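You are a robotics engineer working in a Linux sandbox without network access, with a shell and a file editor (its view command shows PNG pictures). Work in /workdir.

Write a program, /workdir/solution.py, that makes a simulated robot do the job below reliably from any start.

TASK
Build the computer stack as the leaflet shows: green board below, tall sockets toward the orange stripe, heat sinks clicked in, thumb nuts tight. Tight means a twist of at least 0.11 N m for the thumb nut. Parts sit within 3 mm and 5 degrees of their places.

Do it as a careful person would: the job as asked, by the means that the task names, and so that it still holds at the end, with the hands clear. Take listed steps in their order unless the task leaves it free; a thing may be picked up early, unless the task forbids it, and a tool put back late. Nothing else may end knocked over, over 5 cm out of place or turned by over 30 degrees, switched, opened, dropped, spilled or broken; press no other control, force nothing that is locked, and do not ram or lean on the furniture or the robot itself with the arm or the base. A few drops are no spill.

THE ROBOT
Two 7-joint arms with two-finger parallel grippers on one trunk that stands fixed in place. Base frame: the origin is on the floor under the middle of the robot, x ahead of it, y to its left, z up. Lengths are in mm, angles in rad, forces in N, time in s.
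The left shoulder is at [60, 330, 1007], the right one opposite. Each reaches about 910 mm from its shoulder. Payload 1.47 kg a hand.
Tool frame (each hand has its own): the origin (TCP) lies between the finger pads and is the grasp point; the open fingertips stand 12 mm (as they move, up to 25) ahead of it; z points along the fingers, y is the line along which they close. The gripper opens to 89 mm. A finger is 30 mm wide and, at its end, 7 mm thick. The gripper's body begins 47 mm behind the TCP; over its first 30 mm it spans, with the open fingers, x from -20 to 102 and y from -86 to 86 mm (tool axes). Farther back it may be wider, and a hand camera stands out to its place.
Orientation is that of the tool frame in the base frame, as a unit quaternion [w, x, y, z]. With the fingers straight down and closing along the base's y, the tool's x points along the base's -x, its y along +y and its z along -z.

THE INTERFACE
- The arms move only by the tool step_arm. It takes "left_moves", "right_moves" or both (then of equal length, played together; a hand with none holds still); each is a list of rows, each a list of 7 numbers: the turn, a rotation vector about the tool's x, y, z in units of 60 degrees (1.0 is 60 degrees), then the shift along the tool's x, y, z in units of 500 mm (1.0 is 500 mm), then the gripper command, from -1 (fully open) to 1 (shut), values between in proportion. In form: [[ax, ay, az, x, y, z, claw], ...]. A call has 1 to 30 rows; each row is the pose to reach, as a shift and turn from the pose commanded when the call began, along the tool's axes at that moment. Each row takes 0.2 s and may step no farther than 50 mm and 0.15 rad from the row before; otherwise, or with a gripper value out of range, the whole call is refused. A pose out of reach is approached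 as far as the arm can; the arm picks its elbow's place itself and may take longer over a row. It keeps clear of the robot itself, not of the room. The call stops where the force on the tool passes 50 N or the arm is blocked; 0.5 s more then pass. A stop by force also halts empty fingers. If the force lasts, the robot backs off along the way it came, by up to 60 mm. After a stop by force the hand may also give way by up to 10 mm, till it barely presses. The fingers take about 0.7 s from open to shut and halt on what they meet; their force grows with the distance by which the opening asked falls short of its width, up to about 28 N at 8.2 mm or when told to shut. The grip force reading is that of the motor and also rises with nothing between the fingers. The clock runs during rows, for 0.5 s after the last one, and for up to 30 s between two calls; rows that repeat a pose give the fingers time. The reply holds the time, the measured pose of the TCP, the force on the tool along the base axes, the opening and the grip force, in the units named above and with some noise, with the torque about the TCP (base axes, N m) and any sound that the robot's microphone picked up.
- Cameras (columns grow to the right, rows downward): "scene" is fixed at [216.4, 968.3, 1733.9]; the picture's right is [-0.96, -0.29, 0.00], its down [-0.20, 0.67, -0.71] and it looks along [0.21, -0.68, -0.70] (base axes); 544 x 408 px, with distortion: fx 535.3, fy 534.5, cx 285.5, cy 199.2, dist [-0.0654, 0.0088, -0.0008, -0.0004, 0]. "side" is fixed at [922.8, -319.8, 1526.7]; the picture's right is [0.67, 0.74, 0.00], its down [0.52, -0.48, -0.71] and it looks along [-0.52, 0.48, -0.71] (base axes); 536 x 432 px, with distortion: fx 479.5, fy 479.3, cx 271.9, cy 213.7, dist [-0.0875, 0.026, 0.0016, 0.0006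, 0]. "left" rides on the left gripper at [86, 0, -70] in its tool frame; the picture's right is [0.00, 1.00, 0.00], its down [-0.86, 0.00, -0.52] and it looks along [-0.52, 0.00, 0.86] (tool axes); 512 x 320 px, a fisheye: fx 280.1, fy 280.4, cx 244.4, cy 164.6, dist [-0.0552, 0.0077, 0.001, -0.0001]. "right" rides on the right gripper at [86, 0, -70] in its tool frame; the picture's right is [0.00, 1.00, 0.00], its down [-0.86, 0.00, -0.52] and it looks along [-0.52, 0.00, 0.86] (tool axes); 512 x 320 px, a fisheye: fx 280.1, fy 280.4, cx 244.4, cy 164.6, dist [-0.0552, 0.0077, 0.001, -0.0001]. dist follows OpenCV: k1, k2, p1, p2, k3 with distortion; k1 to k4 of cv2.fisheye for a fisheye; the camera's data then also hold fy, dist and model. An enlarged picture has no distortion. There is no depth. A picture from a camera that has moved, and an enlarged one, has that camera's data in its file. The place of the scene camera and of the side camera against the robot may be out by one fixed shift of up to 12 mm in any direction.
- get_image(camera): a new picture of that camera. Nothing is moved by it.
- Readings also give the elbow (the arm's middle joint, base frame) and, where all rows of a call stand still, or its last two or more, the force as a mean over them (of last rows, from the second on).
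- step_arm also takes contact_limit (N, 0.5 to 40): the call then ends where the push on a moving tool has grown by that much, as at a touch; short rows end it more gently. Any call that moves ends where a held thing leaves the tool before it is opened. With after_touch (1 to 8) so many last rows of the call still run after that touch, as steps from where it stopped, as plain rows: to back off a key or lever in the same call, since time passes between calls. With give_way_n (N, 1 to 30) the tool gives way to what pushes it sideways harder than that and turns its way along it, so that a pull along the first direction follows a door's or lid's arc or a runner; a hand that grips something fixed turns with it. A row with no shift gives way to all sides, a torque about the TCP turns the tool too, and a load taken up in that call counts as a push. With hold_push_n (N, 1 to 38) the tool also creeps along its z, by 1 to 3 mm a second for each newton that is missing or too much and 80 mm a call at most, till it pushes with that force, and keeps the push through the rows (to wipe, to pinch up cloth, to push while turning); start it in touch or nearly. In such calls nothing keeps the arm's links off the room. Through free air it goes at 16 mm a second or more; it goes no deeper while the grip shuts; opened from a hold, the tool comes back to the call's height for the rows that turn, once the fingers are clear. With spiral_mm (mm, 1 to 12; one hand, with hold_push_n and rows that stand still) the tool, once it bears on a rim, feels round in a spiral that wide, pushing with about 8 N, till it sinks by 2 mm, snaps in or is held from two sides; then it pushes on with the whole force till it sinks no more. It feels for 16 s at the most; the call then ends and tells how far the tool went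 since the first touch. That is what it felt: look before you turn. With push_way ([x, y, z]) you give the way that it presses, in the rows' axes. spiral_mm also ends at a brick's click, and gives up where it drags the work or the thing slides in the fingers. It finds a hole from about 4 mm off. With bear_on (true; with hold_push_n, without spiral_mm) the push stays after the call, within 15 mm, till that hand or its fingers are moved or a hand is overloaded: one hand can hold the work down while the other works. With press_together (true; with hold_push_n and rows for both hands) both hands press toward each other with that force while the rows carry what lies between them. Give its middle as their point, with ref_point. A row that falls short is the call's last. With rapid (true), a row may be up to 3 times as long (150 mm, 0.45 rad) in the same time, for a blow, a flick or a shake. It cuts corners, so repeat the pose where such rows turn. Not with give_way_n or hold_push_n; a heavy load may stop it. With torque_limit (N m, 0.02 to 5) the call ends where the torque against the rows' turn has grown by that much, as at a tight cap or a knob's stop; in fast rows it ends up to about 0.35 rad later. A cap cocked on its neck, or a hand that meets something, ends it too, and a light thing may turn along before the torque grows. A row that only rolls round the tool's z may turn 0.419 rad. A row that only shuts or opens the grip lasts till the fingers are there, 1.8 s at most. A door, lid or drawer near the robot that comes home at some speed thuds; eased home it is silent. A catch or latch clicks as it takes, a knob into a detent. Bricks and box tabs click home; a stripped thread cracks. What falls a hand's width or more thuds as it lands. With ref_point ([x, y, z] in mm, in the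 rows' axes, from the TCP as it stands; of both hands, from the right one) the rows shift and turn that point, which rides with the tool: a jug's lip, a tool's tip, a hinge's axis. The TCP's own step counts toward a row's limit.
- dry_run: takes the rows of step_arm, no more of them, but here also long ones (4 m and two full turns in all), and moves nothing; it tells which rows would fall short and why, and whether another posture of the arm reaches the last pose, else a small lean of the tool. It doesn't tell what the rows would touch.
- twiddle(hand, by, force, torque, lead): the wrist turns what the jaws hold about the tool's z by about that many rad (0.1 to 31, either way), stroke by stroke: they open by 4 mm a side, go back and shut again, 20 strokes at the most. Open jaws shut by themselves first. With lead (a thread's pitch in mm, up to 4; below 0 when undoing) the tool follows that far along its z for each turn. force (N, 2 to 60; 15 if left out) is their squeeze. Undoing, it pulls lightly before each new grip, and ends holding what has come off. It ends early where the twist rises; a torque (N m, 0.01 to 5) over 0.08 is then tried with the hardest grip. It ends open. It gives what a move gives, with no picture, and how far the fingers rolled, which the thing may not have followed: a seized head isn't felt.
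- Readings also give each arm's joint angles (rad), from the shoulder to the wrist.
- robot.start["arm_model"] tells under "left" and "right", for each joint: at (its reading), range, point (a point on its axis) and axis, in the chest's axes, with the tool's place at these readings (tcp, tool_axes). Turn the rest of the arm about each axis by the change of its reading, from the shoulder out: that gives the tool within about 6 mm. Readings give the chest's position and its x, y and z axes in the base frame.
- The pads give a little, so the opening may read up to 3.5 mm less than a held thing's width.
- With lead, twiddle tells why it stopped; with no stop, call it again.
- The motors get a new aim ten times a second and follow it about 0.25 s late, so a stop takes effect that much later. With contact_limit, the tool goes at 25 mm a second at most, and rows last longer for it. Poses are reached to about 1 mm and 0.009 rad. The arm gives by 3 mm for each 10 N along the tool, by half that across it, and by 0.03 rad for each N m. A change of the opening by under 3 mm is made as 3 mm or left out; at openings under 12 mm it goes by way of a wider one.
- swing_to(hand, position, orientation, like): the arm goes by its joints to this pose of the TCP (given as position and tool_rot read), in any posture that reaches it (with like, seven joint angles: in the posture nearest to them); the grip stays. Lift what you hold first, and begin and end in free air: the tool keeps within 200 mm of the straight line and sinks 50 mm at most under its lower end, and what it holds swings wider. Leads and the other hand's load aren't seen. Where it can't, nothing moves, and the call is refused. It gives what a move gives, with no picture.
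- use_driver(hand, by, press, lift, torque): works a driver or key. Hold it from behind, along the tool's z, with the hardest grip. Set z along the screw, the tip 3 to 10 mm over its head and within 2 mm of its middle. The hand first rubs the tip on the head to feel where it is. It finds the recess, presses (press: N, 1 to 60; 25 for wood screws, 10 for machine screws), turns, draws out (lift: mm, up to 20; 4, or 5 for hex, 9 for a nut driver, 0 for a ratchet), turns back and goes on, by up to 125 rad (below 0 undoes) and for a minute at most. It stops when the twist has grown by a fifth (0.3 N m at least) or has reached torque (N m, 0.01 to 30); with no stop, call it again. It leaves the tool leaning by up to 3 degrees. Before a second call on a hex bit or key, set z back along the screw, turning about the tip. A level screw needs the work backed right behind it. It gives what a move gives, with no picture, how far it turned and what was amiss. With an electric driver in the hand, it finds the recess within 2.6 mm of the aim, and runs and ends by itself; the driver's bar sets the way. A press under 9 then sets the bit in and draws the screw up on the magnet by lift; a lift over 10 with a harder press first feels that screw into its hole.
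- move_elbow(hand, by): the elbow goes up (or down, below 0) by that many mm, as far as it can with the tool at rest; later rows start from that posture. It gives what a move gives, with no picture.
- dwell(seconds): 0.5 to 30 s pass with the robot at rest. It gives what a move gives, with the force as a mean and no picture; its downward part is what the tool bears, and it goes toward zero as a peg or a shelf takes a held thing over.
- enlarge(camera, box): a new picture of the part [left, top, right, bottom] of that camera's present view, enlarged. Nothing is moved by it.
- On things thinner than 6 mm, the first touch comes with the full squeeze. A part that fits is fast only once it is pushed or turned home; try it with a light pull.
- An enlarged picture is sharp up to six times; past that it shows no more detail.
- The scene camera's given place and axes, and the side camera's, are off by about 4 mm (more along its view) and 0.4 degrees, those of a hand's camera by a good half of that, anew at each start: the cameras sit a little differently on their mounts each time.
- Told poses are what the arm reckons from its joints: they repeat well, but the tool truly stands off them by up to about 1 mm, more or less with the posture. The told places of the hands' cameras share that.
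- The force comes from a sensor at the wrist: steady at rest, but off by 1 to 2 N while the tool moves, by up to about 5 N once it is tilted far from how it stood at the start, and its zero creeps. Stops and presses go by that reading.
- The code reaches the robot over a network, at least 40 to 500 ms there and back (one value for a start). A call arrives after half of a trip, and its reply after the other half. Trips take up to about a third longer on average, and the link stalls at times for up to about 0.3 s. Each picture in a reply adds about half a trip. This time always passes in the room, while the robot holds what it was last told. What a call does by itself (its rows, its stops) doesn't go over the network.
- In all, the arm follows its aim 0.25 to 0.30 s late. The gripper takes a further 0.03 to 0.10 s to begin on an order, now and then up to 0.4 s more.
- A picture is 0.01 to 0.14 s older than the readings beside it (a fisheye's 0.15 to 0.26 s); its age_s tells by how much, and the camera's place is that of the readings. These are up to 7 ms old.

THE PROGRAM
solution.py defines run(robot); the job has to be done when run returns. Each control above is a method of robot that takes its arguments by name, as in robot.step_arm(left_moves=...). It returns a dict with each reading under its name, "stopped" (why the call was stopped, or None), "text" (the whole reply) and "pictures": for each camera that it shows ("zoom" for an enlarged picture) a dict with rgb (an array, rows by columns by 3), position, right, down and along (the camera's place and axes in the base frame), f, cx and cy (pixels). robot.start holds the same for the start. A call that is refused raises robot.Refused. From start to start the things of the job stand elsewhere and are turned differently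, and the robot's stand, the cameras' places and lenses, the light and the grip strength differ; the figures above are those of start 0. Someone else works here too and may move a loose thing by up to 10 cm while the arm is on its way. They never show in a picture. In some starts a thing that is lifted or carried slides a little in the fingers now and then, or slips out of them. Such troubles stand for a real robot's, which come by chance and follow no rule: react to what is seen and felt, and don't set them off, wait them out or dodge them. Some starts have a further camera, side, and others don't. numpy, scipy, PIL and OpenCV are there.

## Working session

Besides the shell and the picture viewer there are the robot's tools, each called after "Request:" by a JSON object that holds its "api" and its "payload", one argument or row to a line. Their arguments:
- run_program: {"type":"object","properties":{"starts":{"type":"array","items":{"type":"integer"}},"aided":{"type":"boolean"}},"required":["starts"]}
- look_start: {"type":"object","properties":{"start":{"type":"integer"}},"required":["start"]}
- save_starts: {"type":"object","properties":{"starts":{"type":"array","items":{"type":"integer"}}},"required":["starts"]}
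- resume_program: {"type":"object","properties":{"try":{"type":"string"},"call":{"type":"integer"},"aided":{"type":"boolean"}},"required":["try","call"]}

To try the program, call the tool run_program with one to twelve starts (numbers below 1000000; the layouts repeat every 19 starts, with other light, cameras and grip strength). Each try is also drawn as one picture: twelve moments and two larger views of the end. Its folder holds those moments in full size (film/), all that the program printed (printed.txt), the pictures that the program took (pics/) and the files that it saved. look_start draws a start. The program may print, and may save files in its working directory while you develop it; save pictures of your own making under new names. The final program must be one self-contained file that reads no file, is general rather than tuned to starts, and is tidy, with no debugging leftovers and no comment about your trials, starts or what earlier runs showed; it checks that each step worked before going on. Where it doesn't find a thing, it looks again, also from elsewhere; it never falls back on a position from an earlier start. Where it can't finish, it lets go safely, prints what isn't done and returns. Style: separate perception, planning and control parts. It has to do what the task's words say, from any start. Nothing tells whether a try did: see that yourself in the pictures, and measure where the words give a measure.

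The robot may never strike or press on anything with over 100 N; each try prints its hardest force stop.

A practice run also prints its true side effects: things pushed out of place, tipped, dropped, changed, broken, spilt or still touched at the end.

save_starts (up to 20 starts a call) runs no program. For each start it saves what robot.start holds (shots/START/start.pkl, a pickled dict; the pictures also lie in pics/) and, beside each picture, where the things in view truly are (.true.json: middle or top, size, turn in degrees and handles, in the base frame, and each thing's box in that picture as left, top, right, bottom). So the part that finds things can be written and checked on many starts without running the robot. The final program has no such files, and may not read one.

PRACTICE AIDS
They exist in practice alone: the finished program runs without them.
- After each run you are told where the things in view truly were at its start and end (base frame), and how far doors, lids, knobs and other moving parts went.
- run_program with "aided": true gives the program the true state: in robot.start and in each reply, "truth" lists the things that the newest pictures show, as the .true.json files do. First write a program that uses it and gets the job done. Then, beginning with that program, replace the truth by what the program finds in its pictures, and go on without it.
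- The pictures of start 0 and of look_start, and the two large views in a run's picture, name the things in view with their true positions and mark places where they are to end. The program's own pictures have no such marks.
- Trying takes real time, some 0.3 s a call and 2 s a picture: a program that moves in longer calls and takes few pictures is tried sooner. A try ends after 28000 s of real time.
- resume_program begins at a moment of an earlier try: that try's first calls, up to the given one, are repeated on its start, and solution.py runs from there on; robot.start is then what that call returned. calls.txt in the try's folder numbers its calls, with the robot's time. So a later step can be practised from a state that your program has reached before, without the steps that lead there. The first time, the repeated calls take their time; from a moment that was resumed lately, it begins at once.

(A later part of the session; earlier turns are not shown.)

```bash
cd /workdir && cat src/c_picture.py src/d_finding.py
```

```text
# ======================================================================================
# Perception: pictures, and the poses of known shapes in them
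# ======================================================================================

class Picture:
    """A picture with its camera and the hand in front of it; `mount` corrects the told pose."""

    def __init__(self, data, mount=np.eye(4), hand=()):
        self.hand = list(hand)
        self.rgb = np.ascontiguousarray(data["rgb"])
        self.height, self.width = self.rgb.shape[:2]
        axes = np.stack([data["right"], data["down"], data["along"]], axis=1)
        self.told = make_pose(data["position"], Rotation.from_matrix(axes).as_rotvec())
        self.pose = self.told @ mount
        self.focal = np.array([data["f"], data.get("fy", data["f"])], float)
        self.centre = np.array([data["cx"], data["cy"]], float) - 0.5
        self.model, self.dist = data.get("model"), data.get("dist")
        self.smooth = cv2.GaussianBlur(np.sqrt(self.rgb.astype(np.float32) + 4) * 16, (0, 0), 0.9)

    @property
    def eye(self):
        return self.pose[:3, 3]

    def project(self, points, pose=None):
        """Pixels of points given in the base frame."""
        local = apply(inverse(self.pose if pose is None else pose), points)
        flat = local[..., :2] / np.maximum(local[..., 2:], 1e-3)
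        square = (flat ** 2).sum(axis=-1, keepdims=True)
        if self.model == "fisheye":
            radius = np.sqrt(square) + 1e-9
            angle = np.arctan(radius)
            flat = flat / radius * angle * np.polyval([*self.dist[::-1], 1], angle ** 2)
        elif self.model == "radial":
            k1, k2, p1, p2, k3 = self.dist
            near = np.minimum(square, 1.5)
            skew = 2 * flat.prod(axis=-1, keepdims=True) * (p1, p2)
            skew += (square + 2 * flat ** 2) * (p2, p1)
            flat = flat * np.polyval([k3, k2, k1, 1], near) + skew * (square < 1.5)
        return flat * self.focal + self.centre

    def inside(self, pixels, margin=2):
        limit = (self.width - 1 - margin, self.height - 1 - margin)
        return ((pixels >= margin) & (pixels <= limit)).all(axis=-1)

    def sample(self, image, pixels):
        pixels = np.clip(pixels, -10, 5000).astype(np.float32)
        return cv2.remap(image, pixels[..., 0], pixels[..., 1], cv2.INTER_LINEAR,
                         borderMode=cv2.BORDER_REPLICATE)

    def colours(self, points):
        return self.sample(self.rgb, self.project(points)[None])[0].astype(float)

    def grain(self, point):
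        """The size of a pixel at a point."""
        return np.linalg.norm(point - self.eye) / self.focal[0]

    def drop(self, points, height):
        """Where the lines of sight through points meet a level plane."""
        sight = points - self.eye
        return self.eye + sight * ((height - self.eye[2]) / sight[..., 2:])


class Plan:
    """A picture redrawn as a square of a level plane seen from above; rows run along y."""

    def __init__(self, picture, middle, radius, height, cell):
        steps = np.arange(-int(radius / cell), int(radius / cell) + 1) * cell
        self.xs, self.ys, self.cell = middle[0] + steps, middle[1] + steps, cell
        x, y = np.meshgrid(self.xs, self.ys)
        self.pixels = picture.project(np.stack([x, y, np.full_like(x, height)], axis=-1))
        self.seen = picture.inside(self.pixels)
        self.picture = picture

    def rgb(self):
        return self.picture.sample(self.picture.rgb, self.pixels) * self.seen[..., None]

    def edge_field(self):
        """Edge directions as doubled angles, with a length that levels off at one."""
        image = self.picture.sample(self.picture.smooth, self.pixels)
        image = cv2.GaussianBlur(image, (0, 0), 0.7)
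        dx, dy = (cv2.Sobel(image, cv2.CV_32F, *order) / 8 for order in ((1, 0), (0, 1)))
        xx, xy, yy = (dx * dx).sum(axis=2), (dx * dy).sum(axis=2), (dy * dy).sum(axis=2)
        weight = self.seen / (xx + yy + 25.0)
        return np.dstack([(xx - yy) * weight, 2 * xy * weight]).astype(np.float32)


@dataclass
class Fit:
    """A pose found in pictures, with the share of the expected edges that are there."""
    pose: np.ndarray
    score: float
    mount: np.ndarray = None


def visible_edges(picture, shape, pose, hiders=()):
    """Points and tangents, in the shape's frame, of the edges that a picture should show."""
    eye = apply(inverse(pose), picture.eye)
    points, tangents = shape.facing(eye)
    keep = ~shape.hides(eye, points + 0.5 * unit(eye - points), -0.1)
    points, tangents = points[keep], tangents[keep]
    keep = ~hidden_by((*picture.hand, *hiders), picture.eye, apply(pose, points), 0.4)
    return points[keep], tangents[keep]


def search(picture, shape, pose, radius, turns, cell, hiders):
    """Slides and turns a shape on the level about a pose; gives the pose that matches best."""
    low, high = shape.bounds()
    level = np.median(apply(pose, shape.edges[:, 0])[:, 2])
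    middle = picture.drop(apply(pose, (low + high) / 2), level)
    reach = max(np.linalg.norm(picture.drop(apply(pose, shape.corners()), level) - middle, axis=1))
    half = int(min(reach, 150) / cell) + 2
    plan = Plan(picture, middle, (half + int(radius / cell) + 0.5) * cell, level, cell)
    edges = plan.edge_field()
    scores = []
    for turn in turns:
        trial = turned(pose, (0, 0, turn))
        points, tangents = visible_edges(picture, shape, trial, hiders)
        spots = picture.drop(apply(trial, points), level)
        ways = picture.drop(apply(trial, points + 0.1 * tangents), level) - spots
        across = 2 * np.arctan2(ways[:, 1], ways[:, 0]) + np.pi
        cells = np.rint((spots - middle)[:, :2] / cell).astype(int).clip(-half, half) + half
        kernel = np.zeros((2 * half + 1, 2 * half + 1, 2), np.float32)
        np.add.at(kernel, (cells[:, 1], cells[:, 0]), np.stack([np.cos(across), np.sin(across)], 1))
        scores.append(cv2.matchTemplate(edges, kernel, cv2.TM_CCORR) / max(len(points), 10))
    index, row, column = np.unravel_index(np.argmax(scores), np.shape(scores))
    offset = (np.array([column, row]) - len(scores[0]) // 2) * cell
    return shifted(turned(pose, (0, 0, turns[index])), (*offset, 0))


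def nearest_edges(picture, pixels, normals, reach):
    """Looks along each normal for a strong, near edge; gives its offset and its weight."""
    offsets = np.arange(-int(reach) - 2, int(reach) + 3, dtype=float)
    line = pixels[:, None] + offsets[:, None] * normals[:, None]
    sideways = normals[:, None, ::-1] * (-1, 1)
    profile = sum(picture.sample(picture.smooth, line + k * sideways) for k in (-1.5, 0, 1.5)) / 3
    slope = np.linalg.norm(profile[:, 2:] - profile[:, :-2], axis=2) / 2
    before, here, after = slope[:, :-2], slope[:, 1:-1], slope[:, 2:]
    peak = (here >= before) & (here > after) & (here > 1.5)
    where = offsets[2:-2] + (before - after) / np.minimum(2 * (before - 2 * here + after), -1e-6)
    strength = peak * here / (here + 5.0)
    best = (strength * np.exp(-(where / reach) ** 2)).argmax(axis=1)
    rows = np.arange(len(pixels))
    return where[rows, best] * peak[rows, best], strength[rows, best]


def fit_pose(pictures, shape, guess, slack, hiders=(), reach=2.5, mount_slack=()):
    """Pulls a shape's edges onto those of the pictures.

    `slack` is the expected error of the guess: sideways, in height, in tilt and in turn. With
    `mount_slack`, a shift and a turn, the camera's pose on the hand is fitted too.
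    """
    spread = np.concatenate([np.repeat(slack, (2, 1, 2, 1)), np.repeat(mount_slack, 3)])
    nudges = np.where(np.arange(len(spread)) % 6 < 3, 1e-2, 1e-4)
    values = np.zeros(len(spread))

    def poses(v):
        return shifted(turned(guess, v[3:6]), v[:3]), make_pose(*v[6:].reshape(-1, 3))

    def pixels_of(picture, points, v):
        pose, mount = poses(v)
        return picture.project(apply(pose, points), picture.pose @ mount)

    for span in np.geomspace(reach, 0.5, 7):
        normal, pull, hits = np.diag(spread ** -2), -values / spread ** 2, []
        for picture in pictures:
            points, tangents = visible_edges(picture, shape, poses(values)[0], hiders)
            pixels = pixels_of(picture, points, values)
            ways = pixels_of(picture, points + 0.1 * tangents, values) - pixels
            grain = picture.grain(guess[:3, 3])
            keep = picture.inside(pixels, 4) & (np.linalg.norm(ways, axis=1) * grain > 0.02)
            if keep.sum() < 8:
                continue
            points, pixels, normals = points[keep], pixels[keep], unit(ways[keep])[:, ::-1] * (-1, 1)
            window = max(span / grain, 2.0)
            errors, strength = nearest_edges(picture, pixels, normals, window)
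            slopes = np.stack([
                ((pixels_of(picture, points, values + nudge) - pixels) * normals).sum(axis=1) / size
                for nudge, size in zip(np.diag(nudges), nudges)], axis=1)
            weights = strength / (1 + (2.5 * errors / window) ** 2) / (window * 0.75) ** 2
            normal += slopes.T @ (slopes * weights[:, None])
            pull += slopes.T @ (errors * weights)
            hits.append((strength > 0.3) & (np.abs(errors) < max(0.35 / grain, 1.0)))
        if not hits:
            return Fit(guess, 0.0, np.eye(4))
        values += np.linalg.solve(normal, pull)
    return Fit(poses(values)[0], float(np.concatenate(hits).mean()), poses(values)[1])


def match(picture, shape, guesses, radius, turns, slack, hiders=(), good=0.85):
    """The best fit of a shape within `radius` of any of the guessed poses."""
    best = Fit(guesses[0], 0.0)
    for guess in guesses:
        cell = float(np.clip(max(1.5 * picture.grain(guess[:3, 3]), radius / 60), 0.4, 2.0))
        rough = search(picture, shape, guess, radius, turns, cell, hiders)
        fit = fit_pose([picture], shape, rough, slack, hiders, reach=1.0 + 1.5 * cell)
        best = max(best, fit, key=lambda f: f.score)
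        if best.score > good:
            break
    return best


# ======================================================================================
# Perception: finding things on the bench
# ======================================================================================

def tint(rgb, grey=(128, 128, 128)):
    """Hue in degrees, chroma and lightness, against a colour that counts as grey."""
    light = np.log(np.asarray(rgb, np.float32) + 8) - np.log(np.asarray(grey, np.float32) + 8)
    red, yellow = light[..., 0] - light[..., 1], light[..., 1] - light[..., 2]
    return np.degrees(np.arctan2(yellow, red)), np.hypot(red, yellow), light.mean(axis=-1)


def hue_gap(hue, other):
    return np.abs((hue - other + 180) % 360 - 180)


def has_colour(picture, kind, pose):
    if kind.hue is None:
        return True
    hue, chroma, _ = tint(picture.colours(apply(pose, kind.painted)))
    return ((hue_gap(hue, kind.hue) < 32) & (chroma > 0.12)).mean() > 0.3


class Overview:
    """A wide picture of the bench, seen from above, that tells where to look closer."""

    CELL = 2.0

    def __init__(self, picture, bench):
        self.picture, self.bench = picture, bench
        self.plan = Plan(picture, picture.eye + 150 * picture.pose[:3, 2], 520, bench + 12, self.CELL)
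        x, y = np.meshgrid(self.plan.xs, self.plan.ys)
        self.points = np.stack([x, y, np.full_like(x, bench + 12)], axis=-1)
        self.seen = self.plan.seen & ~self.behind(picture.hand)
        rgb = self.plan.rgb()
        _, chroma, light = tint(rgb)
        self.rough = np.hypot(*(cv2.Sobel(light, cv2.CV_32F, *o) / 8 for o in ((1, 0), (0, 1))))
        plain = self.seen & (self.blur(self.rough, 5) < 0.015)
        top = plain & (chroma < 0.3) & (np.abs(light) < 0.6)
        self.grey = np.median(rgb[top if top.any() else self.seen], axis=0)
        self.hue, self.chroma, self.light = tint(rgb, self.grey)
        self.bare = plain & (self.chroma < 0.07) & (self.light > -0.65)

    def blur(self, image, size):
        return cv2.GaussianBlur(image.astype(np.float32), (0, 0), size / self.CELL)

    def behind(self, solids):
        """The cells that placed shapes cover in the picture."""
        coarse = self.points[1::3, 1::3]
        hidden = hidden_by(solids, self.picture.eye, coarse.reshape(-1, 3), 3.0)
        hidden = hidden.reshape(coarse.shape[:2]).astype(np.uint8)
        return cv2.resize(hidden, self.points.shape[1::-1], interpolation=cv2.INTER_NEAREST) > 0

    def spots(self, kind, count, known=()):
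        """The likeliest places of a kind of part, away from the shapes already known."""
        free = self.seen & ~self.behind([(outline_of(shape), pose) for shape, pose in known])
        if kind.hue is None:
            mark = np.minimum(self.rough / 0.035, 1) * (self.chroma < 0.12) * (self.light > -1) * free
            blobs = (self.blur(mark, kind.size / 3.5) - 0.3) * np.minimum(5 * self.blur(self.bare, 22), 1)
        else:
            mark = np.exp(-(hue_gap(self.hue, kind.hue) / 14) ** 2) * np.clip(self.chroma * 4 - 0.6, 0, 1)
            blobs = self.blur(mark * free, kind.size / 3.5) - 0.7 * self.blur(self.chroma > 0.3, kind.size)
        reach = int(kind.size / self.CELL / 2) * 2 + 5
        peaks = (blobs == cv2.dilate(blobs, np.ones((reach, reach)))) & (blobs > 0.05) & free
        order = np.argsort(-blobs[peaks])[:count]
        return list(self.points[peaks][order])

    def bare_spots(self, radius):
        """Places on the bench with nothing within this radius, on a grid."""
        room = cv2.distanceTransform(self.bare.astype(np.uint8), cv2.DIST_L2, 5) * self.CELL
        return self.points[::10, ::10][room[::10, ::10] > radius] * (1, 1, 0) + (0, 0, self.bench)

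    def paper(self):
        """Lines of sight, each with 1 where it meets cream or white and -1 where it does not."""
        rgb = cv2.GaussianBlur(self.picture.rgb, (0, 0), 1)
        hue, chroma, light = tint(rgb, self.grey)
        cream = (hue_gap(hue, 53) < 40) & (chroma > 0.05) & (light > -0.4)
        white = (light > 0.3) | (rgb.min(axis=2) > 248)
        paper = ((cream | white) & (chroma < 0.25)).astype(np.float32)
        paper = cv2.morphologyEx(paper, cv2.MORPH_OPEN, np.ones((3, 3)))
        paper = cv2.morphologyEx(paper, cv2.MORPH_CLOSE, np.ones((11, 11)))
        across, down = np.meshgrid(np.arange(-1, 1, 0.02), np.arange(-0.6, 0.6, 0.02))
        sights = np.stack([np.tan(across), np.tan(down) / np.cos(across), np.ones_like(down)], -1)
        points = apply(self.picture.pose, 400 * unit(sights.reshape(-1, 3)))
        pixels, eye = self.picture.project(points), self.picture.eye
        keep = self.picture.inside(pixels) & ~hidden_by(self.picture.hand, eye, points, 3.0)
        return points[keep] - eye, 2 * self.picture.sample(paper, pixels[keep][None])[0] - 1


def find_leaflet(overviews):
    """The pose at which the leaning sheet covers most paper and least else in the pictures."""
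    lean, bench = make_pose(turn=(LEAFLET_SLOPE, 0, 0)), overviews[0].bench
    sights, votes = zip(*(view.paper() for view in overviews))
    eyes = np.concatenate([np.tile(v.picture.eye, (len(s), 1)) for v, s in zip(overviews, sights)])
    sights, votes = np.concatenate(sights), np.concatenate(votes)
    middle = flat_pose(*eyes.mean(axis=0)[:2], bench, -np.pi / 2)
    best = Fit(middle, 0.0)
    for turn, shift, count, thin in ((1.5, 500, 41, 7), (0.15, 40, 13, 2), (0.03, 8, 7, 1)):
        middle, cell = best.pose, 6.0
        for yaw, back in itertools.product(np.linspace(-turn, turn, count),
                                           np.linspace(-shift, shift, count)):
            foot = middle @ flat_pose(0, 0, 0, yaw) @ flat_pose(0, back, 0)
            eye = apply(inverse(foot @ lean), eyes[::thin])
            sight = sights[::thin] @ (foot @ lean)[:3, :3]
            met = eye - sight * eye[:, 2:] / np.minimum(sight[:, 2:], -1e-6)
            on = (eye[:, 2] > 0) & (met[:, 1] > 0) & (met[:, 1] < LEAFLET_LENGTH)
            columns = np.clip(met[on, 0] / cell + 200, 0, 400).astype(int)
            sums = np.convolve(np.bincount(columns, votes[::thin][on], 401)[1:-1],
                               np.ones(round(LEAFLET_WIDTH / cell)), "same") * thin / len(votes)
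            if sums.max() > best.score or best.pose is middle:
                along = (np.flatnonzero(sums == sums.max()).mean() - 199) * cell
                best = Fit(foot @ flat_pose(along, 0, 0), float(sums.max()))
    return Fit(best.pose @ lean, best.score)


def outline_of(shape):
    """The box round a shape."""
    box = Shape(shape.spacing)
    box.solid(*np.transpose(shape.bounds()))
    return box
```

```bash
cd /workdir && cat src/d_scene.py src/e_planning.py
```

```text
# ======================================================================================
# Perception: what is known of the scene
# ======================================================================================

ON_LEVEL = (3.0, 0.02, 0.002, 0.05)     # slack of a thing that rests at a known height
UNSURE = (3.0, 4.0, 0.03, 0.05)         # slack of one whose height is in question


@dataclass(eq=False)
class Thing:
    kind: Kind
    attitude: Attitude
    pose: np.ndarray

    @property
    def frame(self):
        """The frame of its grips, on the surface under it."""
        return self.pose @ inverse(self.attitude.lie)

    @property
    def solid(self):
        return self.kind.shape, self.pose


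class Scene:
    """The bench, the stack as far as it is built, and the things round it."""

    def __init__(self, bench):
        self.bench = bench
        self.base = None
        self.leaflet = None
        self.fitted = []
        self.things = []
        self.overviews = []

    def seat(self, step):
        return self.base @ make_pose(step.seat)

    def of_kind(self, kind):
        return [thing for thing in self.things if thing.kind is kind]

    def fitted_solids(self, base=None):
        base = self.base if base is None else base
        return [(step.kind.shape, base @ make_pose(step.seat)) for step in self.fitted]

    def stack_shape(self):
        shape = base_shape()
        for step in self.fitted:
            shape.add(step.kind.shape, step.seat)
        return shape

    def solids(self, but=()):
        """All that stands on the bench, as placed shapes."""
        solids = [thing.solid for thing in self.things if thing not in but]
        if self.base is not None:
            solids += [(BASE, self.base), *self.fitted_solids()]
        if self.leaflet is not None:
            solids.append((LEAFLET, self.leaflet))
        return solids

    def levels(self, point):
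        """The heights at which a thing may rest; first that of the surface at this point."""
        stands = [thing for thing in self.things if thing.kind in STANDS]
        under = [self.bench + stand.kind.shape.bounds()[1][2] for stand in stands
                 if covers(*stand.solid, point)]
        levels = [*under, self.bench, self.bench + HOLDER_TOP, self.bench + REST_TOP]
        return list(dict.fromkeys(levels))


def covers(shape, pose, point):
    """Whether a point lies over a placed shape's outline."""
    low, high = shape.bounds()
    local = apply(inverse(pose), point)
    return ((local > low) & (local < high))[:2].all()


def all_turns(kind, attitude):
    """Turns in steps that move a thing's rim by about 3 mm."""
    count = max(1, round(attitude.period * kind.shape.radius() / 3.5))
    return np.arange(count) * attitude.period / count


def resting(picture, kind, attitude, point, level, yaw=0.0):
    """The pose in which a thing at this level has its middle on the line of sight to a point."""
    pose = flat_pose(0, 0, level, yaw) @ attitude.lie
    middle = apply(pose, kind.shape.middle())
    return shifted(pose, picture.drop(point, middle[2]) - middle)


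def recognise(picture, scene, kind, spot):
    """The thing of this kind that a picture shows near a spot, if there is one."""
    hiders = scene.solids(but=[thing for thing in scene.things if thing.kind in STANDS])
    levels = [scene.bench] if kind in STANDS else scene.levels(spot)
    best, least = None, 0.5 if kind in STANDS else 0.65
    for attitude in kind.attitudes:
        guesses = [resting(picture, kind, attitude, spot, level) for level in levels]
        fit = match(picture, kind.shape, guesses, kind.spread, all_turns(kind, attitude), ON_LEVEL,
                    hiders, good=0.75)
        if fit.score > least and has_colour(picture, kind, fit.pose):
            best, least = Thing(kind, attitude, fit.pose), fit.score
        if least > 0.85:
            break
    return best


def recognise_stack(picture, scene, spot, heights):
    """The pose of the base, if a picture shows the stack near a spot."""
    attitude, shape = BASE_PLATE.attitudes[0], scene.stack_shape()
    guesses = [resting(picture, BASE_PLATE, attitude, spot, height) for height in heights]
    fit = match(picture, shape, guesses, BASE_PLATE.spread, all_turns(BASE_PLATE, attitude),
                (3.0, 4.0, 0.002, 0.05), good=0.55)
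    for pose in (fit.pose, turned(fit.pose, (0, 0, np.pi))):
        if fit.score > 0.45 and (scene.fitted or has_colour(picture, BASE_PLATE, pose)):
            return pose
    return None


def measure(picture, scene, thing, radius):
    """The pose of a thing from near by; None if it is no longer about where it was."""
    kind, attitude, hiders = thing.kind, thing.attitude, scene.solids(but=[thing])
    turns = np.linspace(-0.15, 0.15, 7) if attitude.period else (0.0,)
    fit = match(picture, kind.shape, [thing.pose], radius, turns, UNSURE, hiders)
    if fit.score < 0.65 or not has_colour(picture, kind, fit.pose):
        return None
    frame = fit.pose @ inverse(attitude.lie)
    level = min(scene.levels(frame[:3, 3]), key=lambda height: abs(height - frame[2, 3]))
    if abs(level - frame[2, 3]) > 3.5 or tilt_of(frame) > 0.06:
        return fit.pose
    guess = resting(picture, kind, attitude, apply(fit.pose, kind.shape.middle()), level, yaw_of(frame))
    return fit_pose([picture], kind.shape, guess, ON_LEVEL, hiders, reach=1.5).pose


def measure_base(picture, scene, radius):
    """The pose of the base from near by, from its own edges; None if it is no longer there."""
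    turns = np.linspace(-0.1, 0.1, 7)
    pose = match(picture, BASE, [scene.base], radius, turns, ON_LEVEL, scene.fitted_solids()).pose
    fit = fit_pose([picture], BASE, pose, ON_LEVEL, scene.fitted_solids(pose), reach=1.2)
    return flat_pose(*fit.pose[:2, 3], scene.bench, yaw_of(fit.pose)) if fit.score > 0.5 else None


def measure_held(picture, shape, expected):
    """The pose of a part in the fingers; None if it is not there."""
    fit = match(picture, shape, [expected], 2.0, (0.0,), (1.0, 0.02, 0.02, 0.02))
    if fit.score > 0.75 and gap(fit.pose, expected)[0] < 0.8:
        return fit.pose
    guesses = [raised(expected, -sunk) for sunk in (0, 3, 6, 9)]
    slid = match(picture, shape, guesses, 8.0, np.linspace(-0.1, 0.1, 5), (3.0, 3.0, 0.1, 0.05))
    return slid.pose if slid.score > 0.6 else None


def measure_on_seat(picture, scene, step):
    """The pose of a part on or over its seat; None if it is not there, or is askew."""
    seat = scene.seat(step)
    guesses = [raised(seat, height) for height in np.arange(0, step.mouth - step.seat[2], 4.0)]
    others = [(s.kind.shape, scene.seat(s)) for s in scene.fitted if s is not step]
    fit = match(picture, step.kind.shape, guesses, 4.0, (0.0,), UNSURE, [(BASE, scene.base), *others], 0.75)
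    there = fit.score > 0.6 and flat_distance(fit.pose, seat) < 5 and tilt_of(fit.pose) < 0.07
    return fit.pose if there else None


def fit_mount(pictures, scene):
    """The pose of the base and the camera's correction that bring all the views to agree."""
    seen = [match(picture, BASE, [scene.base], 12.0, np.linspace(-0.06, 0.06, 5), UNSURE,
                  scene.fitted_solids()) for picture in pictures]
    pictures = [picture for picture, fit in zip(pictures, seen) if fit.score > 0.45]
    poses = [fit.pose for fit in seen if fit.score > 0.45]
    if len(pictures) < 4:
        return Fit(scene.base, 0.0)
    fit = Fit(flat_pose(*np.mean(poses, axis=0)[:3, 3], yaw_of(np.mean(poses, axis=0))), 0.0, np.eye(4))
    for reach in (6.0, 2.0):
        step = fit_pose(pictures, BASE, fit.pose, (3.0, 3.0, 0.001, 0.03),
                        scene.fitted_solids(fit.pose), reach, (3.0, 0.006))
        fit = Fit(step.pose, step.score, fit.mount @ step.mount)
        for picture in pictures:
            picture.pose = picture.pose @ step.mount
    return fit


# ======================================================================================
# Planning
# ======================================================================================

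def tool_down(x, y, z, heading, lean=0.0):
    """The tool with its fingers down and its camera toward `heading`.

    A positive lean lifts the camera's side of the hand.
    """
    return flat_pose(x, y, z, heading) @ make_pose(turn=(0, -lean, 0)) @ make_pose(turn=(np.pi, 0, 0))


class ArmModel:
    """What an arm can reach and how far its wrist can turn."""

    def __init__(self, start, side):
        model = start["arm_model"][side]
        axes = np.array(start["chest axes"], float)
        points = np.array(model["point"]) @ axes + start["chest position"]
        tcp = np.array(model["tcp"]) @ axes + start["chest position"]
        forward = np.array(model["tool_axes"][2]) @ axes
        self.shoulder = points[1]
        self.length = np.linalg.norm(np.diff(points[[1, 3, 5]], axis=0), axis=1).sum()
        self.hand_length = (tcp - points[5]) @ forward
        self.hand_offset = np.linalg.norm(np.cross(tcp - points[5], forward))
        self.roll_sign = np.sign(np.array(model["axis"][6]) @ axes @ forward)
        self.roll_limit = model["range"][6][1]

    def spare_reach(self, tool):
        """How much farther the arm could stretch at this pose."""
        wrist = tool[:3, 3] - self.hand_length * tool[:3, 2] - self.shoulder
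        along = wrist @ tool[:3, 2]
        across = np.linalg.norm(wrist - along * tool[:3, 2]) - self.hand_offset
        return self.length - np.hypot(along, across)

    def roll(self, tool):
        """The last joint's angle at this pose, with the elbow straight above the arm's line."""
        wrist = tool[:3, 3] - self.hand_length * tool[:3, 2] - self.shoulder
        forearm = unit(wrist * (1, 1, 0)) * 0.9 - (0, 0, 0.3)
        local = forearm @ tool[:3, :3]
        return -self.roll_sign * np.arctan2(local[1], local[0])

    def path(self, tool, joints, target, stride):
        """Poses along the straight line; the roll goes round the way that is not barred."""
        step = inverse(tool) @ target
        axis = np.cross((0, 0, 1), step[:3, 2])
        swing = unit(axis) * np.arctan2(np.linalg.norm(axis), step[2, 2])
        twist = yaw_of(make_pose(turn=-swing) @ step)
        if abs(twist) > 0.3:
            end = self.roll(target) + wrap(joints[6] - self.roll(tool)) * 0.5
            wanted = self.roll_sign * (end - joints[6])
            twist += 2 * np.pi * np.round((wanted - twist) / (2 * np.pi))
        count = int(max(np.linalg.norm(step[:3, 3]) / stride,
                        np.hypot(np.linalg.norm(swing), twist) / 0.14)) + 1
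        return [tool @ make_pose(step[:3, 3] * share, swing * share)
                @ make_pose(turn=(0, 0, twist * share))
                for share in np.arange(1, count + 1) / count]


def grasp_pose(grip, heading, lean):
    """The tool in the frame of a resting part, with the fingers' lowest corner at the grip's height."""
    tool = tool_down(*grip.tip, heading, lean) @ make_pose((0, 0, -fingertip(grip.width)))
    return raised(tool, FINGER_WIDTH / 2 * abs(np.sin(lean)))


def lowest(body, tool):
    """The height of the lowest point of the shapes that ride on the tool."""
    return min(apply(tool @ pose, shape.edges[:, 0])[:, 2].min() for shape, pose in body)


@dataclass
class Transfer:
    """A way to take a part and bring it to a goal; `hold` is the tool in the part's frame."""
    cost: float
    model: ArmModel
    thing: Thing
    grip: Grip
    hold: np.ndarray
    goal: np.ndarray
    attitude: Attitude = None


class Planner:
    LEANS = (0.0, 0.2, 0.35, 0.5, -0.2, -0.35)
    TRAVEL_HEIGHT = 105.0

    def __init__(self, scene):
        self.scene = scene

    @staticmethod
    def strain(model, tool):
        """The cost of a pose to an arm; infinite if it is out of reach."""
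        spare = min(model.spare_reach(tool), model.spare_reach(raised(tool, 100)))
        roll, lean = abs(model.roll(tool)), np.arccos(-tool[2, 2].clip(-1, 1))
        if spare < 4 or roll > 2.55 or lean > 1.0:
            return np.inf
        return max(0, 40 - spare) / 15 + max(0, roll - 1.8) * 2 + 0.1 * roll + 8 * lean

    def crowding(self, tool, grip, but=()):
        """The cost of what stands round the hand, open and shut; infinite if it is in the way."""
        cost = 0.0
        for opening in (grip.width + grip.play, grip.width):
            hand = hand_shape(opening)
            room = lowest([(hand, np.eye(4))], tool) - self.scene.bench
            for shape, pose in self.scene.solids(but):
                room = min(room, clearance((hand, tool), (shape, pose)))
            if room < 0.8:
                return np.inf
            cost = max(cost, (8 - room) / 4)
        return cost

    def cheapest(self, transfers, taken=False):
        """The transfer that is best once the room for the hand is counted in."""
        best, known = None, {}
        for transfer in sorted(transfers, key=lambda t: t.cost):
            if transfer.cost >= (best.cost if best else np.inf):
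                break
            for pose in [transfer.goal] + ([] if taken else [transfer.thing.pose]):
                tool = pose @ transfer.hold
                key = (transfer.thing, transfer.grip, tuple(tool.round(2).flat))
                if key not in known:
                    known[key] = self.crowding(tool, transfer.grip, [transfer.thing])
                transfer.cost += known[key]
            if transfer.cost < (best.cost if best else np.inf):
                best = transfer
        return best

    def grasps(self, thing, models, leans):
        """The grasps in reach; all arms but the first cost a change of hands."""
        for (change, model), grip, lean in itertools.product(enumerate(models), thing.attitude.grips, leans):
            for heading in grip.headings:
                hold = inverse(thing.attitude.lie) @ grasp_pose(grip, heading, lean)
                cost = self.strain(model, thing.pose @ hold) + grip.cost + 1.5 * change
                if cost < np.inf:
                    yield Transfer(cost, model, thing, grip, hold, None)

    def deliveries(self, grasp, goals):
        """A grasp with each of the goals, given as (pose, cost, attitude)."""
        start = grasp.model.roll(grasp.thing.pose @ grasp.hold)
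        for goal, cost, attitude in goals:
            tool = goal @ grasp.hold
            cost += grasp.cost + self.strain(grasp.model, tool) + 0.1 * abs(grasp.model.roll(tool) - start)
            yield replace(grasp, cost=cost, goal=goal, attitude=attitude)

    def seats(self, step):
        return [(self.scene.seat(step) @ flat_pose(0, 0, 0, turn), 0.0, None)
                for turn in step.kind.like_turns()]

    def fitting(self, step, models):
        """The best way to bring a part straight to the step's seat, if there is one."""
        seats, best = self.seats(step), None
        for leans in (self.LEANS[:1], self.LEANS):
            best = self.cheapest(
                option for thing in self.scene.of_kind(step.kind) if not thing.attitude.quarter_turns
                for grasp in self.grasps(thing, models, leans)
                for option in self.deliveries(grasp, seats))
            if best and best.cost < 4:
                break
        return best

    def redirect(self, transfer, goals):
        """The best of the goals for a part that is in the hand already."""
        return self.cheapest(self.deliveries(replace(transfer, cost=0.0), goals), taken=True)

    def route(self, model, tool, joints, target, body):
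        """Up, across and down, with a detour away from the leaflet where that is in the way."""
        scene = self.scene
        start, end = (raised(pose, max(0, scene.bench + self.TRAVEL_HEIGHT - lowest(body, pose)))
                      for pose in (tool, target))
        if scene.leaflet is None:
            return [start, end, target]
        away, ways = unit(scene.leaflet[:3, 2] * (1, 1, 0)), []
        for first, second in ((0, 0), (0, 70), (70, 0), (70, 70), (140, 140)):
            corners = [start, shifted(start, first * away), shifted(end, second * away), end]
            poses = model.path(corners[1], joints, corners[2], 30.0)
            room = min(clearance((shape, pose @ where), (LEAFLET, scene.leaflet))
                       for pose in poses for shape, where in body)
            ways.append((room, corners + [target]))
            if room >= 15:
                break
        return max(ways, key=lambda way: way[0])[1]

    def calibration_views(self, model):
        """Poses round the base from which the camera sees it from unlike sides and distances."""
        middle = self.scene.base[:3, 3]
        outward = np.arctan2(*(middle - model.shoulder)[1::-1])
        grip, views = Grip((0, 0, 0), (), FULL_OPENING, 0), []
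        for heading, ahead, aside, height, lean in (
                (2.2, 0, 0, 125, 0), (1.1, 0, 60, 130, 0.35), (0, 0, 0, 125, 0),
                (-0.5, 40, 0, 230, 0), (-1.1, 20, -60, 150, -0.25), (-2.2, 0, 0, 125, 0)):
            for lift in (0, 40, 80):
                spot = apply(flat_pose(*middle, outward + heading), (ahead, aside, height + lift))
                tool = tool_down(*spot, outward + heading, lean)
                if self.strain(model, tool) + self.crowding(tool, grip) < np.inf:
                    views.append(tool)
                    break
        return views


def vantages(side, height):
    """Poses from which a hand's camera overlooks the room in front of the robot."""
    sign = 1 if side == "left" else -1
    return [tool_down(x, sign * y, height, sign * heading) for x, y, heading in (
        (480, 200, 1.57), (480, -120, -1.57), (600, 30, 0.0), (660, 200, 0.9),
        (400, 50, 0.7), (560, -60, -0.8), (500, 380, 1.2))]


def parking(side, height):
    sign = 1 if side == "left" else -1
    return tool_down(330, sign * 450, height, sign * np.pi / 2)
```

```bash
cd /workdir && cat src/f_control.py src/g_job.py
```

```text
# ======================================================================================
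# Control: one arm with its gripper and camera
# ======================================================================================

class Trouble(Exception):
    """A step did not work."""


class Arm:
    def __init__(self, robot, side):
        self.robot, self.side = robot, side
        self.claw = -1.0
        self.load = None    # the held part's shape, and its pose in the tool frame
        self.heard = []
        self.read(robot.start)
        self.model = ArmModel(robot.start, side)
        self.lens = Picture(robot.start["pictures"][side])
        self.camera = inverse(self.tool) @ self.lens.told
        self.mount = np.eye(4)
        self.calibrated = False

    def read(self, reply):
        w, x, y, z = reply[f"{self.side}_tool_rot"]
        self.tool = make_pose(reply[f"{self.side}_position"],
                              Rotation.from_quat([x, y, z, w]).as_rotvec())
        self.opening = reply[f"{self.side}_width"]
        self.twist = reply[f"{self.side}_torque"][2]
        self.joints = np.array(reply[f"{self.side}_joint angles"])
        if reply.get("heard"):
            self.heard.append(str(reply["heard"]))
        return reply

    def play(self, poses, **options):
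        """Runs through poses given in the base frame; tells why it stopped, if it did."""
        steps = [inverse(self.tool) @ pose for pose in poses]
        rows = [[*(turn_of(step) / (np.pi / 3)), *(step[:3, 3] / 500), self.claw] for step in steps]
        moves = {f"{self.side}_moves": np.array(rows).tolist()}
        return self.read(self.robot.step_arm(**moves, **options))["stopped"]

    def move(self, target, stride=35.0, **options):
        """Goes in a straight line, turning the way that the wrist allows."""
        for _ in range(6):
            poses = self.model.path(self.tool, self.joints, target, stride)
            if len(poses) <= 18:
                return self.play(poses + ([] if options else [target]), **options)
            stop = self.play(poses[:18], **options)
            if stop:
                return stop
        return "the arm does not get there"

    def go(self, target, stride=35.0):
        """A move through free air, which has to arrive."""
        if np.less(gap(self.tool, target), (0.7, 0.01)).all():
            return
        for _ in range(3):
            stop = self.move(target, stride)
            if stop:
                raise Trouble(stop)
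            if np.less(gap(self.tool, target), (3.5, 0.03)).all():
                return
        raise Trouble("the arm does not get there")

    def settle(self, target, points=((0, 0, 0),), tolerance=0.3):
        """Corrects the pose until these points of the tool are in place, seen from above.

        The joints ignore very small steps, so each correction goes up a little and comes back.
        """
        for attempt in range(8):
            error = apply(self.tool, points) - apply(target, points)
            off = np.linalg.norm(error[:, :2], axis=1).max()
            if off < tolerance + 0.04 * attempt and np.abs(error[:, 2]).max() < 1:
                return
            step, share = inverse(self.tool) @ target, 1.0 if np.abs(error).max() > 1.3 else 0.6
            aim = self.tool @ make_pose(step[:3, 3] * share, turn_of(step) * share)
            stop = self.play([raised(aim, 3)] * 2 + [aim] * 2)
            if stop:
                raise Trouble(stop)

    def lower(self, target, limit, stride=2.0):
        """Goes to a pose, or till it touches something; tells whether it touched."""
        return bool(self.move(target, stride, contact_limit=limit))

    def open_to(self, opening):
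        self.load = None
        self.claw = float(np.clip(1 - 2 * opening / FULL_OPENING, -1, 1))
        self.play([self.tool] * 2)

    def shut(self):
        self.claw = 1.0
        self.play([self.tool] * 3)

    def twiddle(self, **arguments):
        reply = self.read(self.robot.twiddle(hand=self.side, **arguments))
        self.claw = float(np.clip(1 - 2 * self.opening / FULL_OPENING, -1, 1))
        return reply

    def body(self):
        """The shapes that ride on the tool."""
        return [(hand_shape(round(self.opening)), np.eye(4))] + ([self.load] if self.load else [])

    def picture(self, data, with_load):
        body = self.body() if with_load else self.body()[:1]
        return Picture(data, self.mount, [(shape, self.tool @ pose) for shape, pose in body])

    def look(self):
        return self.picture(self.robot.get_image(camera=self.side)["pictures"][self.side], True)

    def look_at(self, points, with_load=True):
        """An enlarged picture that holds these points, as far as they are in view."""
        pixels = self.lens.project(points, self.tool @ self.camera @ self.mount)
        size = np.array([self.lens.width, self.lens.height])
        low = np.clip(np.floor(pixels.min(axis=0)), 0, size - 40)
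        high = np.clip(np.ceil(pixels.max(axis=0)), low + 40, size)
        reply = self.robot.enlarge(camera=self.side, box=[int(v) for v in (*low, *high)])
        return self.picture(reply["pictures"]["zoom"], with_load)


# ======================================================================================
# Control: getting about and looking round
# ======================================================================================

BENCH_GUESSES = (740.0, 715.0, 765.0, 690.0, 790.0)
VANTAGE_HEIGHT = 320.0


class Crew:
    """Both arms, of which one is at work over the bench while the other is parked."""

    def __init__(self, robot):
        self.arm, self.idle = Arm(robot, "left"), Arm(robot, "right")
        self.scene = Scene(BENCH_GUESSES[0])
        self.planner = Planner(self.scene)

    def travel(self, target):
        arm = self.arm
        for pose in self.planner.route(arm.model, arm.tool, arm.joints, target, arm.body()):
            arm.go(pose)

    def park(self):
        self.travel(parking(self.arm.side, self.scene.bench + VANTAGE_HEIGHT))

    def change_hands(self):
        self.park()
        self.arm, self.idle = self.idle, self.arm

    def overviews(self):
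        """Goes from one vantage to the next for as long as the caller wants more."""
        scene = self.scene
        scene.overviews = []
        for vantage in vantages(self.arm.side, scene.bench + VANTAGE_HEIGHT):
            self.travel(vantage)
            scene.overviews.append(Overview(self.arm.look(), scene.bench))
            yield scene.overviews[-1]

    def close_up(self, kind, spot):
        reach = kind.spread + kind.shape.radius()
        return self.arm.look_at(spot + np.pad(ring(reach, 8), ((0, 0), (0, 1))))

    def find_stack(self, view, heights):
        scene = self.scene
        known = [] if scene.leaflet is None else [(LEAFLET, scene.leaflet)]
        marks = [step.kind for step in scene.fitted if step.kind.shape is BOARD][-1:] + [BASE_PLATE]
        for spot in (spot for kind in marks for spot in view.spots(kind, 3, known)):
            pose = recognise_stack(self.close_up(BASE_PLATE, spot), scene, spot, heights)
            if pose is not None:
                return pose
        return None

    def find_all(self, view, kind, count, hints=()):
        """Looks closer at the likely spots of a view till so many things of a kind are known."""
        scene = self.scene
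        if len(scene.of_kind(kind)) >= count:
            return
        if kind in STANDS:
            known = scene.solids(but=scene.things)
            spots = [*hints, *(spot for mark in STANDS[kind] for spot in view.spots(mark, 1, known))]
        else:
            stands = [thing for thing in scene.things if thing.kind in STANDS and kind.hue is not None]
            spots = view.spots(kind, count - len(scene.of_kind(kind)) + 2, scene.solids(but=stands))
        for spot in spots:
            thing = recognise(self.close_up(kind, spot), scene, kind, spot)
            if thing and all(flat_distance(thing.pose, t.pose) > 10 for t in scene.of_kind(kind)):
                scene.things.append(thing)
            if len(scene.of_kind(kind)) >= count:
                return

    def first_look(self):
        """Finds the leaflet and the base, and with the base the height of the bench."""
        scene = self.scene
        for view in self.overviews():
            sheet = find_leaflet(scene.overviews)
            scene.leaflet = sheet.pose if sheet.score > 0.01 else None
            if scene.base is None:
                scene.base = self.find_stack(view, BENCH_GUESSES)
            if scene.base is not None and len(scene.overviews) >= 3:
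                scene.bench = scene.base[2, 3]
                return
        raise Trouble("the base is nowhere to be seen")

    def refind_stack(self):
        for view in self.overviews():
            pose = self.find_stack(view, [self.scene.bench])
            if pose is not None:
                centre = view.picture.drop(pose[:3, 3], self.scene.bench)
                self.scene.base = flat_pose(*centre, yaw_of(pose))
                return
        raise Trouble("the stack is nowhere to be seen")

    def survey(self, steps):
        """Finds the stands and the parts that these steps need."""
        scene = self.scene
        hints = {kind: [thing.pose[:3, 3] for thing in scene.of_kind(kind)] for kind in STANDS}
        counts = Counter([*STANDS, *(step.kind for step in steps)])
        scene.things = []
        for view in self.overviews():
            for kind in (GREEN_BOARD, PURPLE_BOARD, *STANDS, THUMB_NUT, BRASS_SLEEVE, HEAT_SINK):
                self.find_all(view, kind, counts[kind], hints.get(kind))
            missing = counts - Counter(thing.kind for thing in scene.things)
            if not missing or (set(missing) <= set(STANDS) and len(scene.overviews) >= 3):
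                return

    def sight_base(self, radius=6.0):
        """Measures the base from where the hand is; tells whether it is still about there."""
        scene = self.scene
        picture = self.arm.look_at(apply(scene.base, BASE.corners(radius)))
        pose = measure_base(picture, scene, radius)
        if pose is not None:
            scene.base = pose
        return pose is not None

    def calibrate(self):
        """Finds how the hand's camera sits on its mount, from views of the base all round."""
        arm, scene = self.arm, self.scene
        for _ in range(3):
            pictures = []
            for view in self.planner.calibration_views(arm.model):
                self.travel(view)
                pictures.append(arm.look_at(apply(scene.base, BASE.corners(10))))
            fit = fit_mount(pictures, scene)
            if fit.score > 0.5:
                arm.mount, arm.calibrated = arm.mount @ fit.mount, True
                scene.bench = fit.pose[2, 3]
                scene.base = flat_pose(*fit.pose[:3, 3], yaw_of(fit.pose))
                return
            self.refind_stack()
        raise Trouble("the views of the base do not agree")


# ======================================================================================
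# Control: taking and fitting the parts
# ======================================================================================

HOVER = 45.0
THREAD_PITCH, NUT_TORQUE, NUT_PROOF = 0.8, 0.15, 0.135
THREAD_START = 6.8      # a nut that has taken its stud is nearer to its seat than this


class Builder(Crew):

    def take(self, transfer):
        """Picks a part up; it is then the arm's load."""
        arm, scene, thing, grip = self.arm, self.scene, transfer.thing, transfer.grip
        shape = thing.kind.shape
        arm.open_to(grip.width + grip.play)
        self.travel(raised(thing.pose @ transfer.hold, HOVER))
        pose = measure(arm.look_at(apply(thing.pose, shape.corners(10))), scene, thing, 10.0)
        if pose is None:
            raise Trouble(f"the {thing.kind.name} is not where it was")
        thing.pose = pose
        tool = pose @ transfer.hold
        arm.go(raised(tool, HOVER))
        if arm.lower(tool, 5, stride=10):
            raise Trouble(f"the fingers met something on the way to the {thing.kind.name}")
        arm.settle(tool, tolerance=0.5)
        arm.shut()
        if abs(arm.opening - grip.width) > 2.5:
            raise Trouble(f"the fingers did not close on the {thing.kind.name}")
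        picture = arm.look_at(apply(pose, shape.corners(3)))
        pose = fit_pose([picture], shape, pose, ON_LEVEL, scene.solids(but=[thing]), reach=1.5).pose
        scene.things.remove(thing)
        arm.load = (shape, inverse(arm.tool) @ pose)
        arm.go(raised(arm.tool, 16), stride=4)

    def check_load(self, grip):
        """Measures how the part sits in the fingers now; gives the tool in the part's frame."""
        arm = self.arm
        shape, held = arm.load
        pose = None
        if abs(arm.opening - grip.width) < 4:
            picture = arm.look_at(apply(arm.tool @ held, shape.corners(8)), with_load=False)
            pose = measure_held(picture, shape, arm.tool @ held)
        if pose is None:
            raise Trouble("the part is no longer in the fingers")
        arm.load = (shape, inverse(arm.tool) @ pose)
        return inverse(arm.load[1])

    def sight_seat(self, step, goal):
        """The goal as it shows from here; None if the stack is no longer there."""
        scene, before = self.scene, self.scene.base
        if not self.sight_base():
            return None
        goal = scene.base @ inverse(before) @ goal
        if step.kind is HEAT_SINK:
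            board = scene.base @ flat_pose(0, 0, step.seat[2] - DIE_TOP)
            picture = self.arm.look_at(apply(board, BOARD.corners(3)))
            found = fit_pose([picture], BOARD, board, ON_LEVEL, [(BASE, scene.base)], reach=1.5).pose
            goal = flat_pose(*found[:3, 3], yaw_of(found)) @ inverse(board) @ goal
        return goal

    def insert(self, step, transfer):
        """Brings the held part into its mouth and down as far as it goes lightly."""
        arm, depth = self.arm, step.mouth - step.seat[2]
        goal = transfer.goal
        points = [(0, 0, 0)] if not step.kind.attitudes[0].period else step.kind.shape.corners()[::2]
        for _ in range(4):
            self.travel(raised(goal, depth + 20) @ inverse(arm.load[1]))
            hold = self.check_load(transfer.grip)
            goal = self.sight_seat(step, goal)
            if goal is None:
                self.refind_stack()
                goal = self.redirect(transfer, self.planner.seats(step)).goal
                continue
            arm.go(raised(goal, depth + 8) @ hold, stride=10)
            arm.lower(raised(goal, depth + 2) @ hold, 6)
            arm.settle(raised(goal, depth + 2) @ hold, apply(arm.load[1], points))
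            arm.lower(raised(goal, -2) @ hold, 6)
            if self.load_height(goal) > entered_below(step):
                arm.play([arm.tool] * 3, hold_push_n=8, spiral_mm=3, push_way=list(-arm.tool[2, :3]))
            if self.load_height(goal) < entered_below(step):
                return goal
        raise Trouble(f"the {step.name} does not go in")

    def load_height(self, goal):
        return (self.arm.tool @ self.arm.load[1])[2, 3] - goal[2, 3]

    def redirect(self, transfer, goals):
        transfer = self.planner.redirect(replace(transfer, hold=inverse(self.arm.load[1])), goals)
        if transfer is None:
            raise Trouble("the part cannot be brought there as it is held")
        return transfer

    def let_go(self, grip):
        self.arm.open_to(grip.width + grip.play)
        self.arm.go(raised(self.arm.tool, HOVER), stride=15)

    def see_on_seat(self, step):
        corners = step.kind.shape.corners(5)
        points = apply(self.scene.seat(step), np.concatenate([corners, corners + (0, 0, 8)]))
        return measure_on_seat(self.arm.look_at(points), self.scene, step)

    def seen_height(self, step):
        """How far the step's part stands over its seat; infinite if it is not there."""
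        pose = self.see_on_seat(step)
        return np.inf if pose is None else pose[2, 3] - self.scene.seat(step)[2, 3]

    def click(self, step, goal):
        """Presses a heat sink home with the shut fingers."""
        arm = self.arm
        top = tool_down(*goal[:2, 3], goal[2, 3] + SINK_HEIGHT + fingertip(0), yaw_of(arm.tool))
        arm.go(raised(top, 20))
        arm.shut()
        arm.settle(raised(top, 6), tolerance=0.8)
        arm.heard.clear()
        arm.lower(raised(top, -2), 4)
        for force in (28, 36):
            arm.play([arm.tool] * 8, hold_push_n=force)
            if arm.heard:
                break
        arm.move(raised(arm.tool, 30), stride=10)
        arm.open_to(SINK_WIDTH + 10)
        arm.go(raised(top, HOVER))

    def centre_on_nut(self, step):
        """Puts the open fingers round the nut, with the wrist half way; gives the nut's height."""
        arm, seat = self.arm, self.scene.seat(step)
        outward = np.arctan2(*(seat[:3, 3] - arm.model.shoulder)[1::-1])
        arm.go(tool_down(*arm.tool[:3, 3], outward))
        nut = self.see_on_seat(step)
        if nut is None:
            raise Trouble("the nut is not on its stud")
        grip = THUMB_NUT.attitudes[0].grips[0]
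        arm.settle(flat_pose(*nut[:3, 3]) @ grasp_pose(grip, outward, 0.0), tolerance=0.4)
        return nut[2, 3] - seat[2, 3]

    def twist_borne(self):
        """Turns the nut on in small steps, and gives the greatest twist that it stood."""
        arm, most = self.arm, 0.0
        rest = arm.twist
        arm.shut()
        for _ in range(10):
            arm.play([arm.tool @ make_pose(turn=(0, 0, 0.07))])
            most = max(most, arm.twist - rest)
            if most >= NUT_TORQUE:
                break
        arm.open_to(NUT_WIDTH + 10)
        return most

    def tighten(self, step):
        """Turns the nut between the fingers down its stud till it is tight."""
        arm = self.arm
        arm.load = None
        for _ in range(8):
            stop = arm.twiddle(by=13.5, lead=THREAD_PITCH, torque=NUT_TORQUE)["stopped"]
            if stop and "torque asked" not in stop:
                raise Trouble(stop)
            height = self.centre_on_nut(step)
            if height < (1.5 if stop else 0.9) and self.twist_borne() >= NUT_PROOF:
                return
        raise Trouble("the nut does not get tight")

    def fit_part(self, step):
        transfer = self.planner.fitting(step, [self.arm.model, self.idle.model])
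        if transfer is None:
            raise Trouble(f"no {step.kind.name} can be brought to its seat")
        if transfer.model is not self.arm.model:
            self.change_hands()
        if not self.arm.calibrated:
            self.calibrate()
        self.take(transfer)
        goal = self.insert(step, transfer)
        if step.kind is THUMB_NUT:
            self.tighten(step)
        self.let_go(transfer.grip)
        if step.kind is HEAT_SINK:
            self.seen_height(step)
            self.click(step, goal)
        if self.seen_height(step) > 3:
            raise Trouble(f"the {step.name} is not on its seat")

    def build(self, steps):
        self.arm, self.idle = self.idle, self.arm
        self.change_hands()
        self.first_look()
        self.calibrate()
        self.survey(steps)
        for index, step in enumerate(steps):
            for _ in range(3):
                try:
                    self.fit_part(step)
                    break
                except Trouble as trouble:
                    print(f"{step.name}: {trouble}")
                    if self.arm.load and self.arm.opening > 5:
                        raise
                    self.arm.load = None
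                    self.arm.go(raised(self.arm.tool, HOVER))
                    self.arm.open_to(FULL_OPENING)
                    self.survey(steps[index:])
            else:
                raise Trouble(f"the {step.name} could not be fitted")
            self.scene.fitted.append(step)


def entered_below(step):
    """The height over its seat under which a part is in its mouth for sure."""
    if step.kind is THUMB_NUT:
        return THREAD_START
    return 2.9 if step.kind is HEAT_SINK else step.mouth - step.seat[2] - 5


def run(robot):
    builder, steps = Builder(robot), leaflet_steps()
    try:
        builder.build(steps)
    except (Trouble, robot.Refused) as trouble:
        left = [step.name for step in steps if step not in builder.scene.fitted]
        print(f"Stopped: {trouble}. Not done: {', '.join(left)}.")
    builder.park()
```

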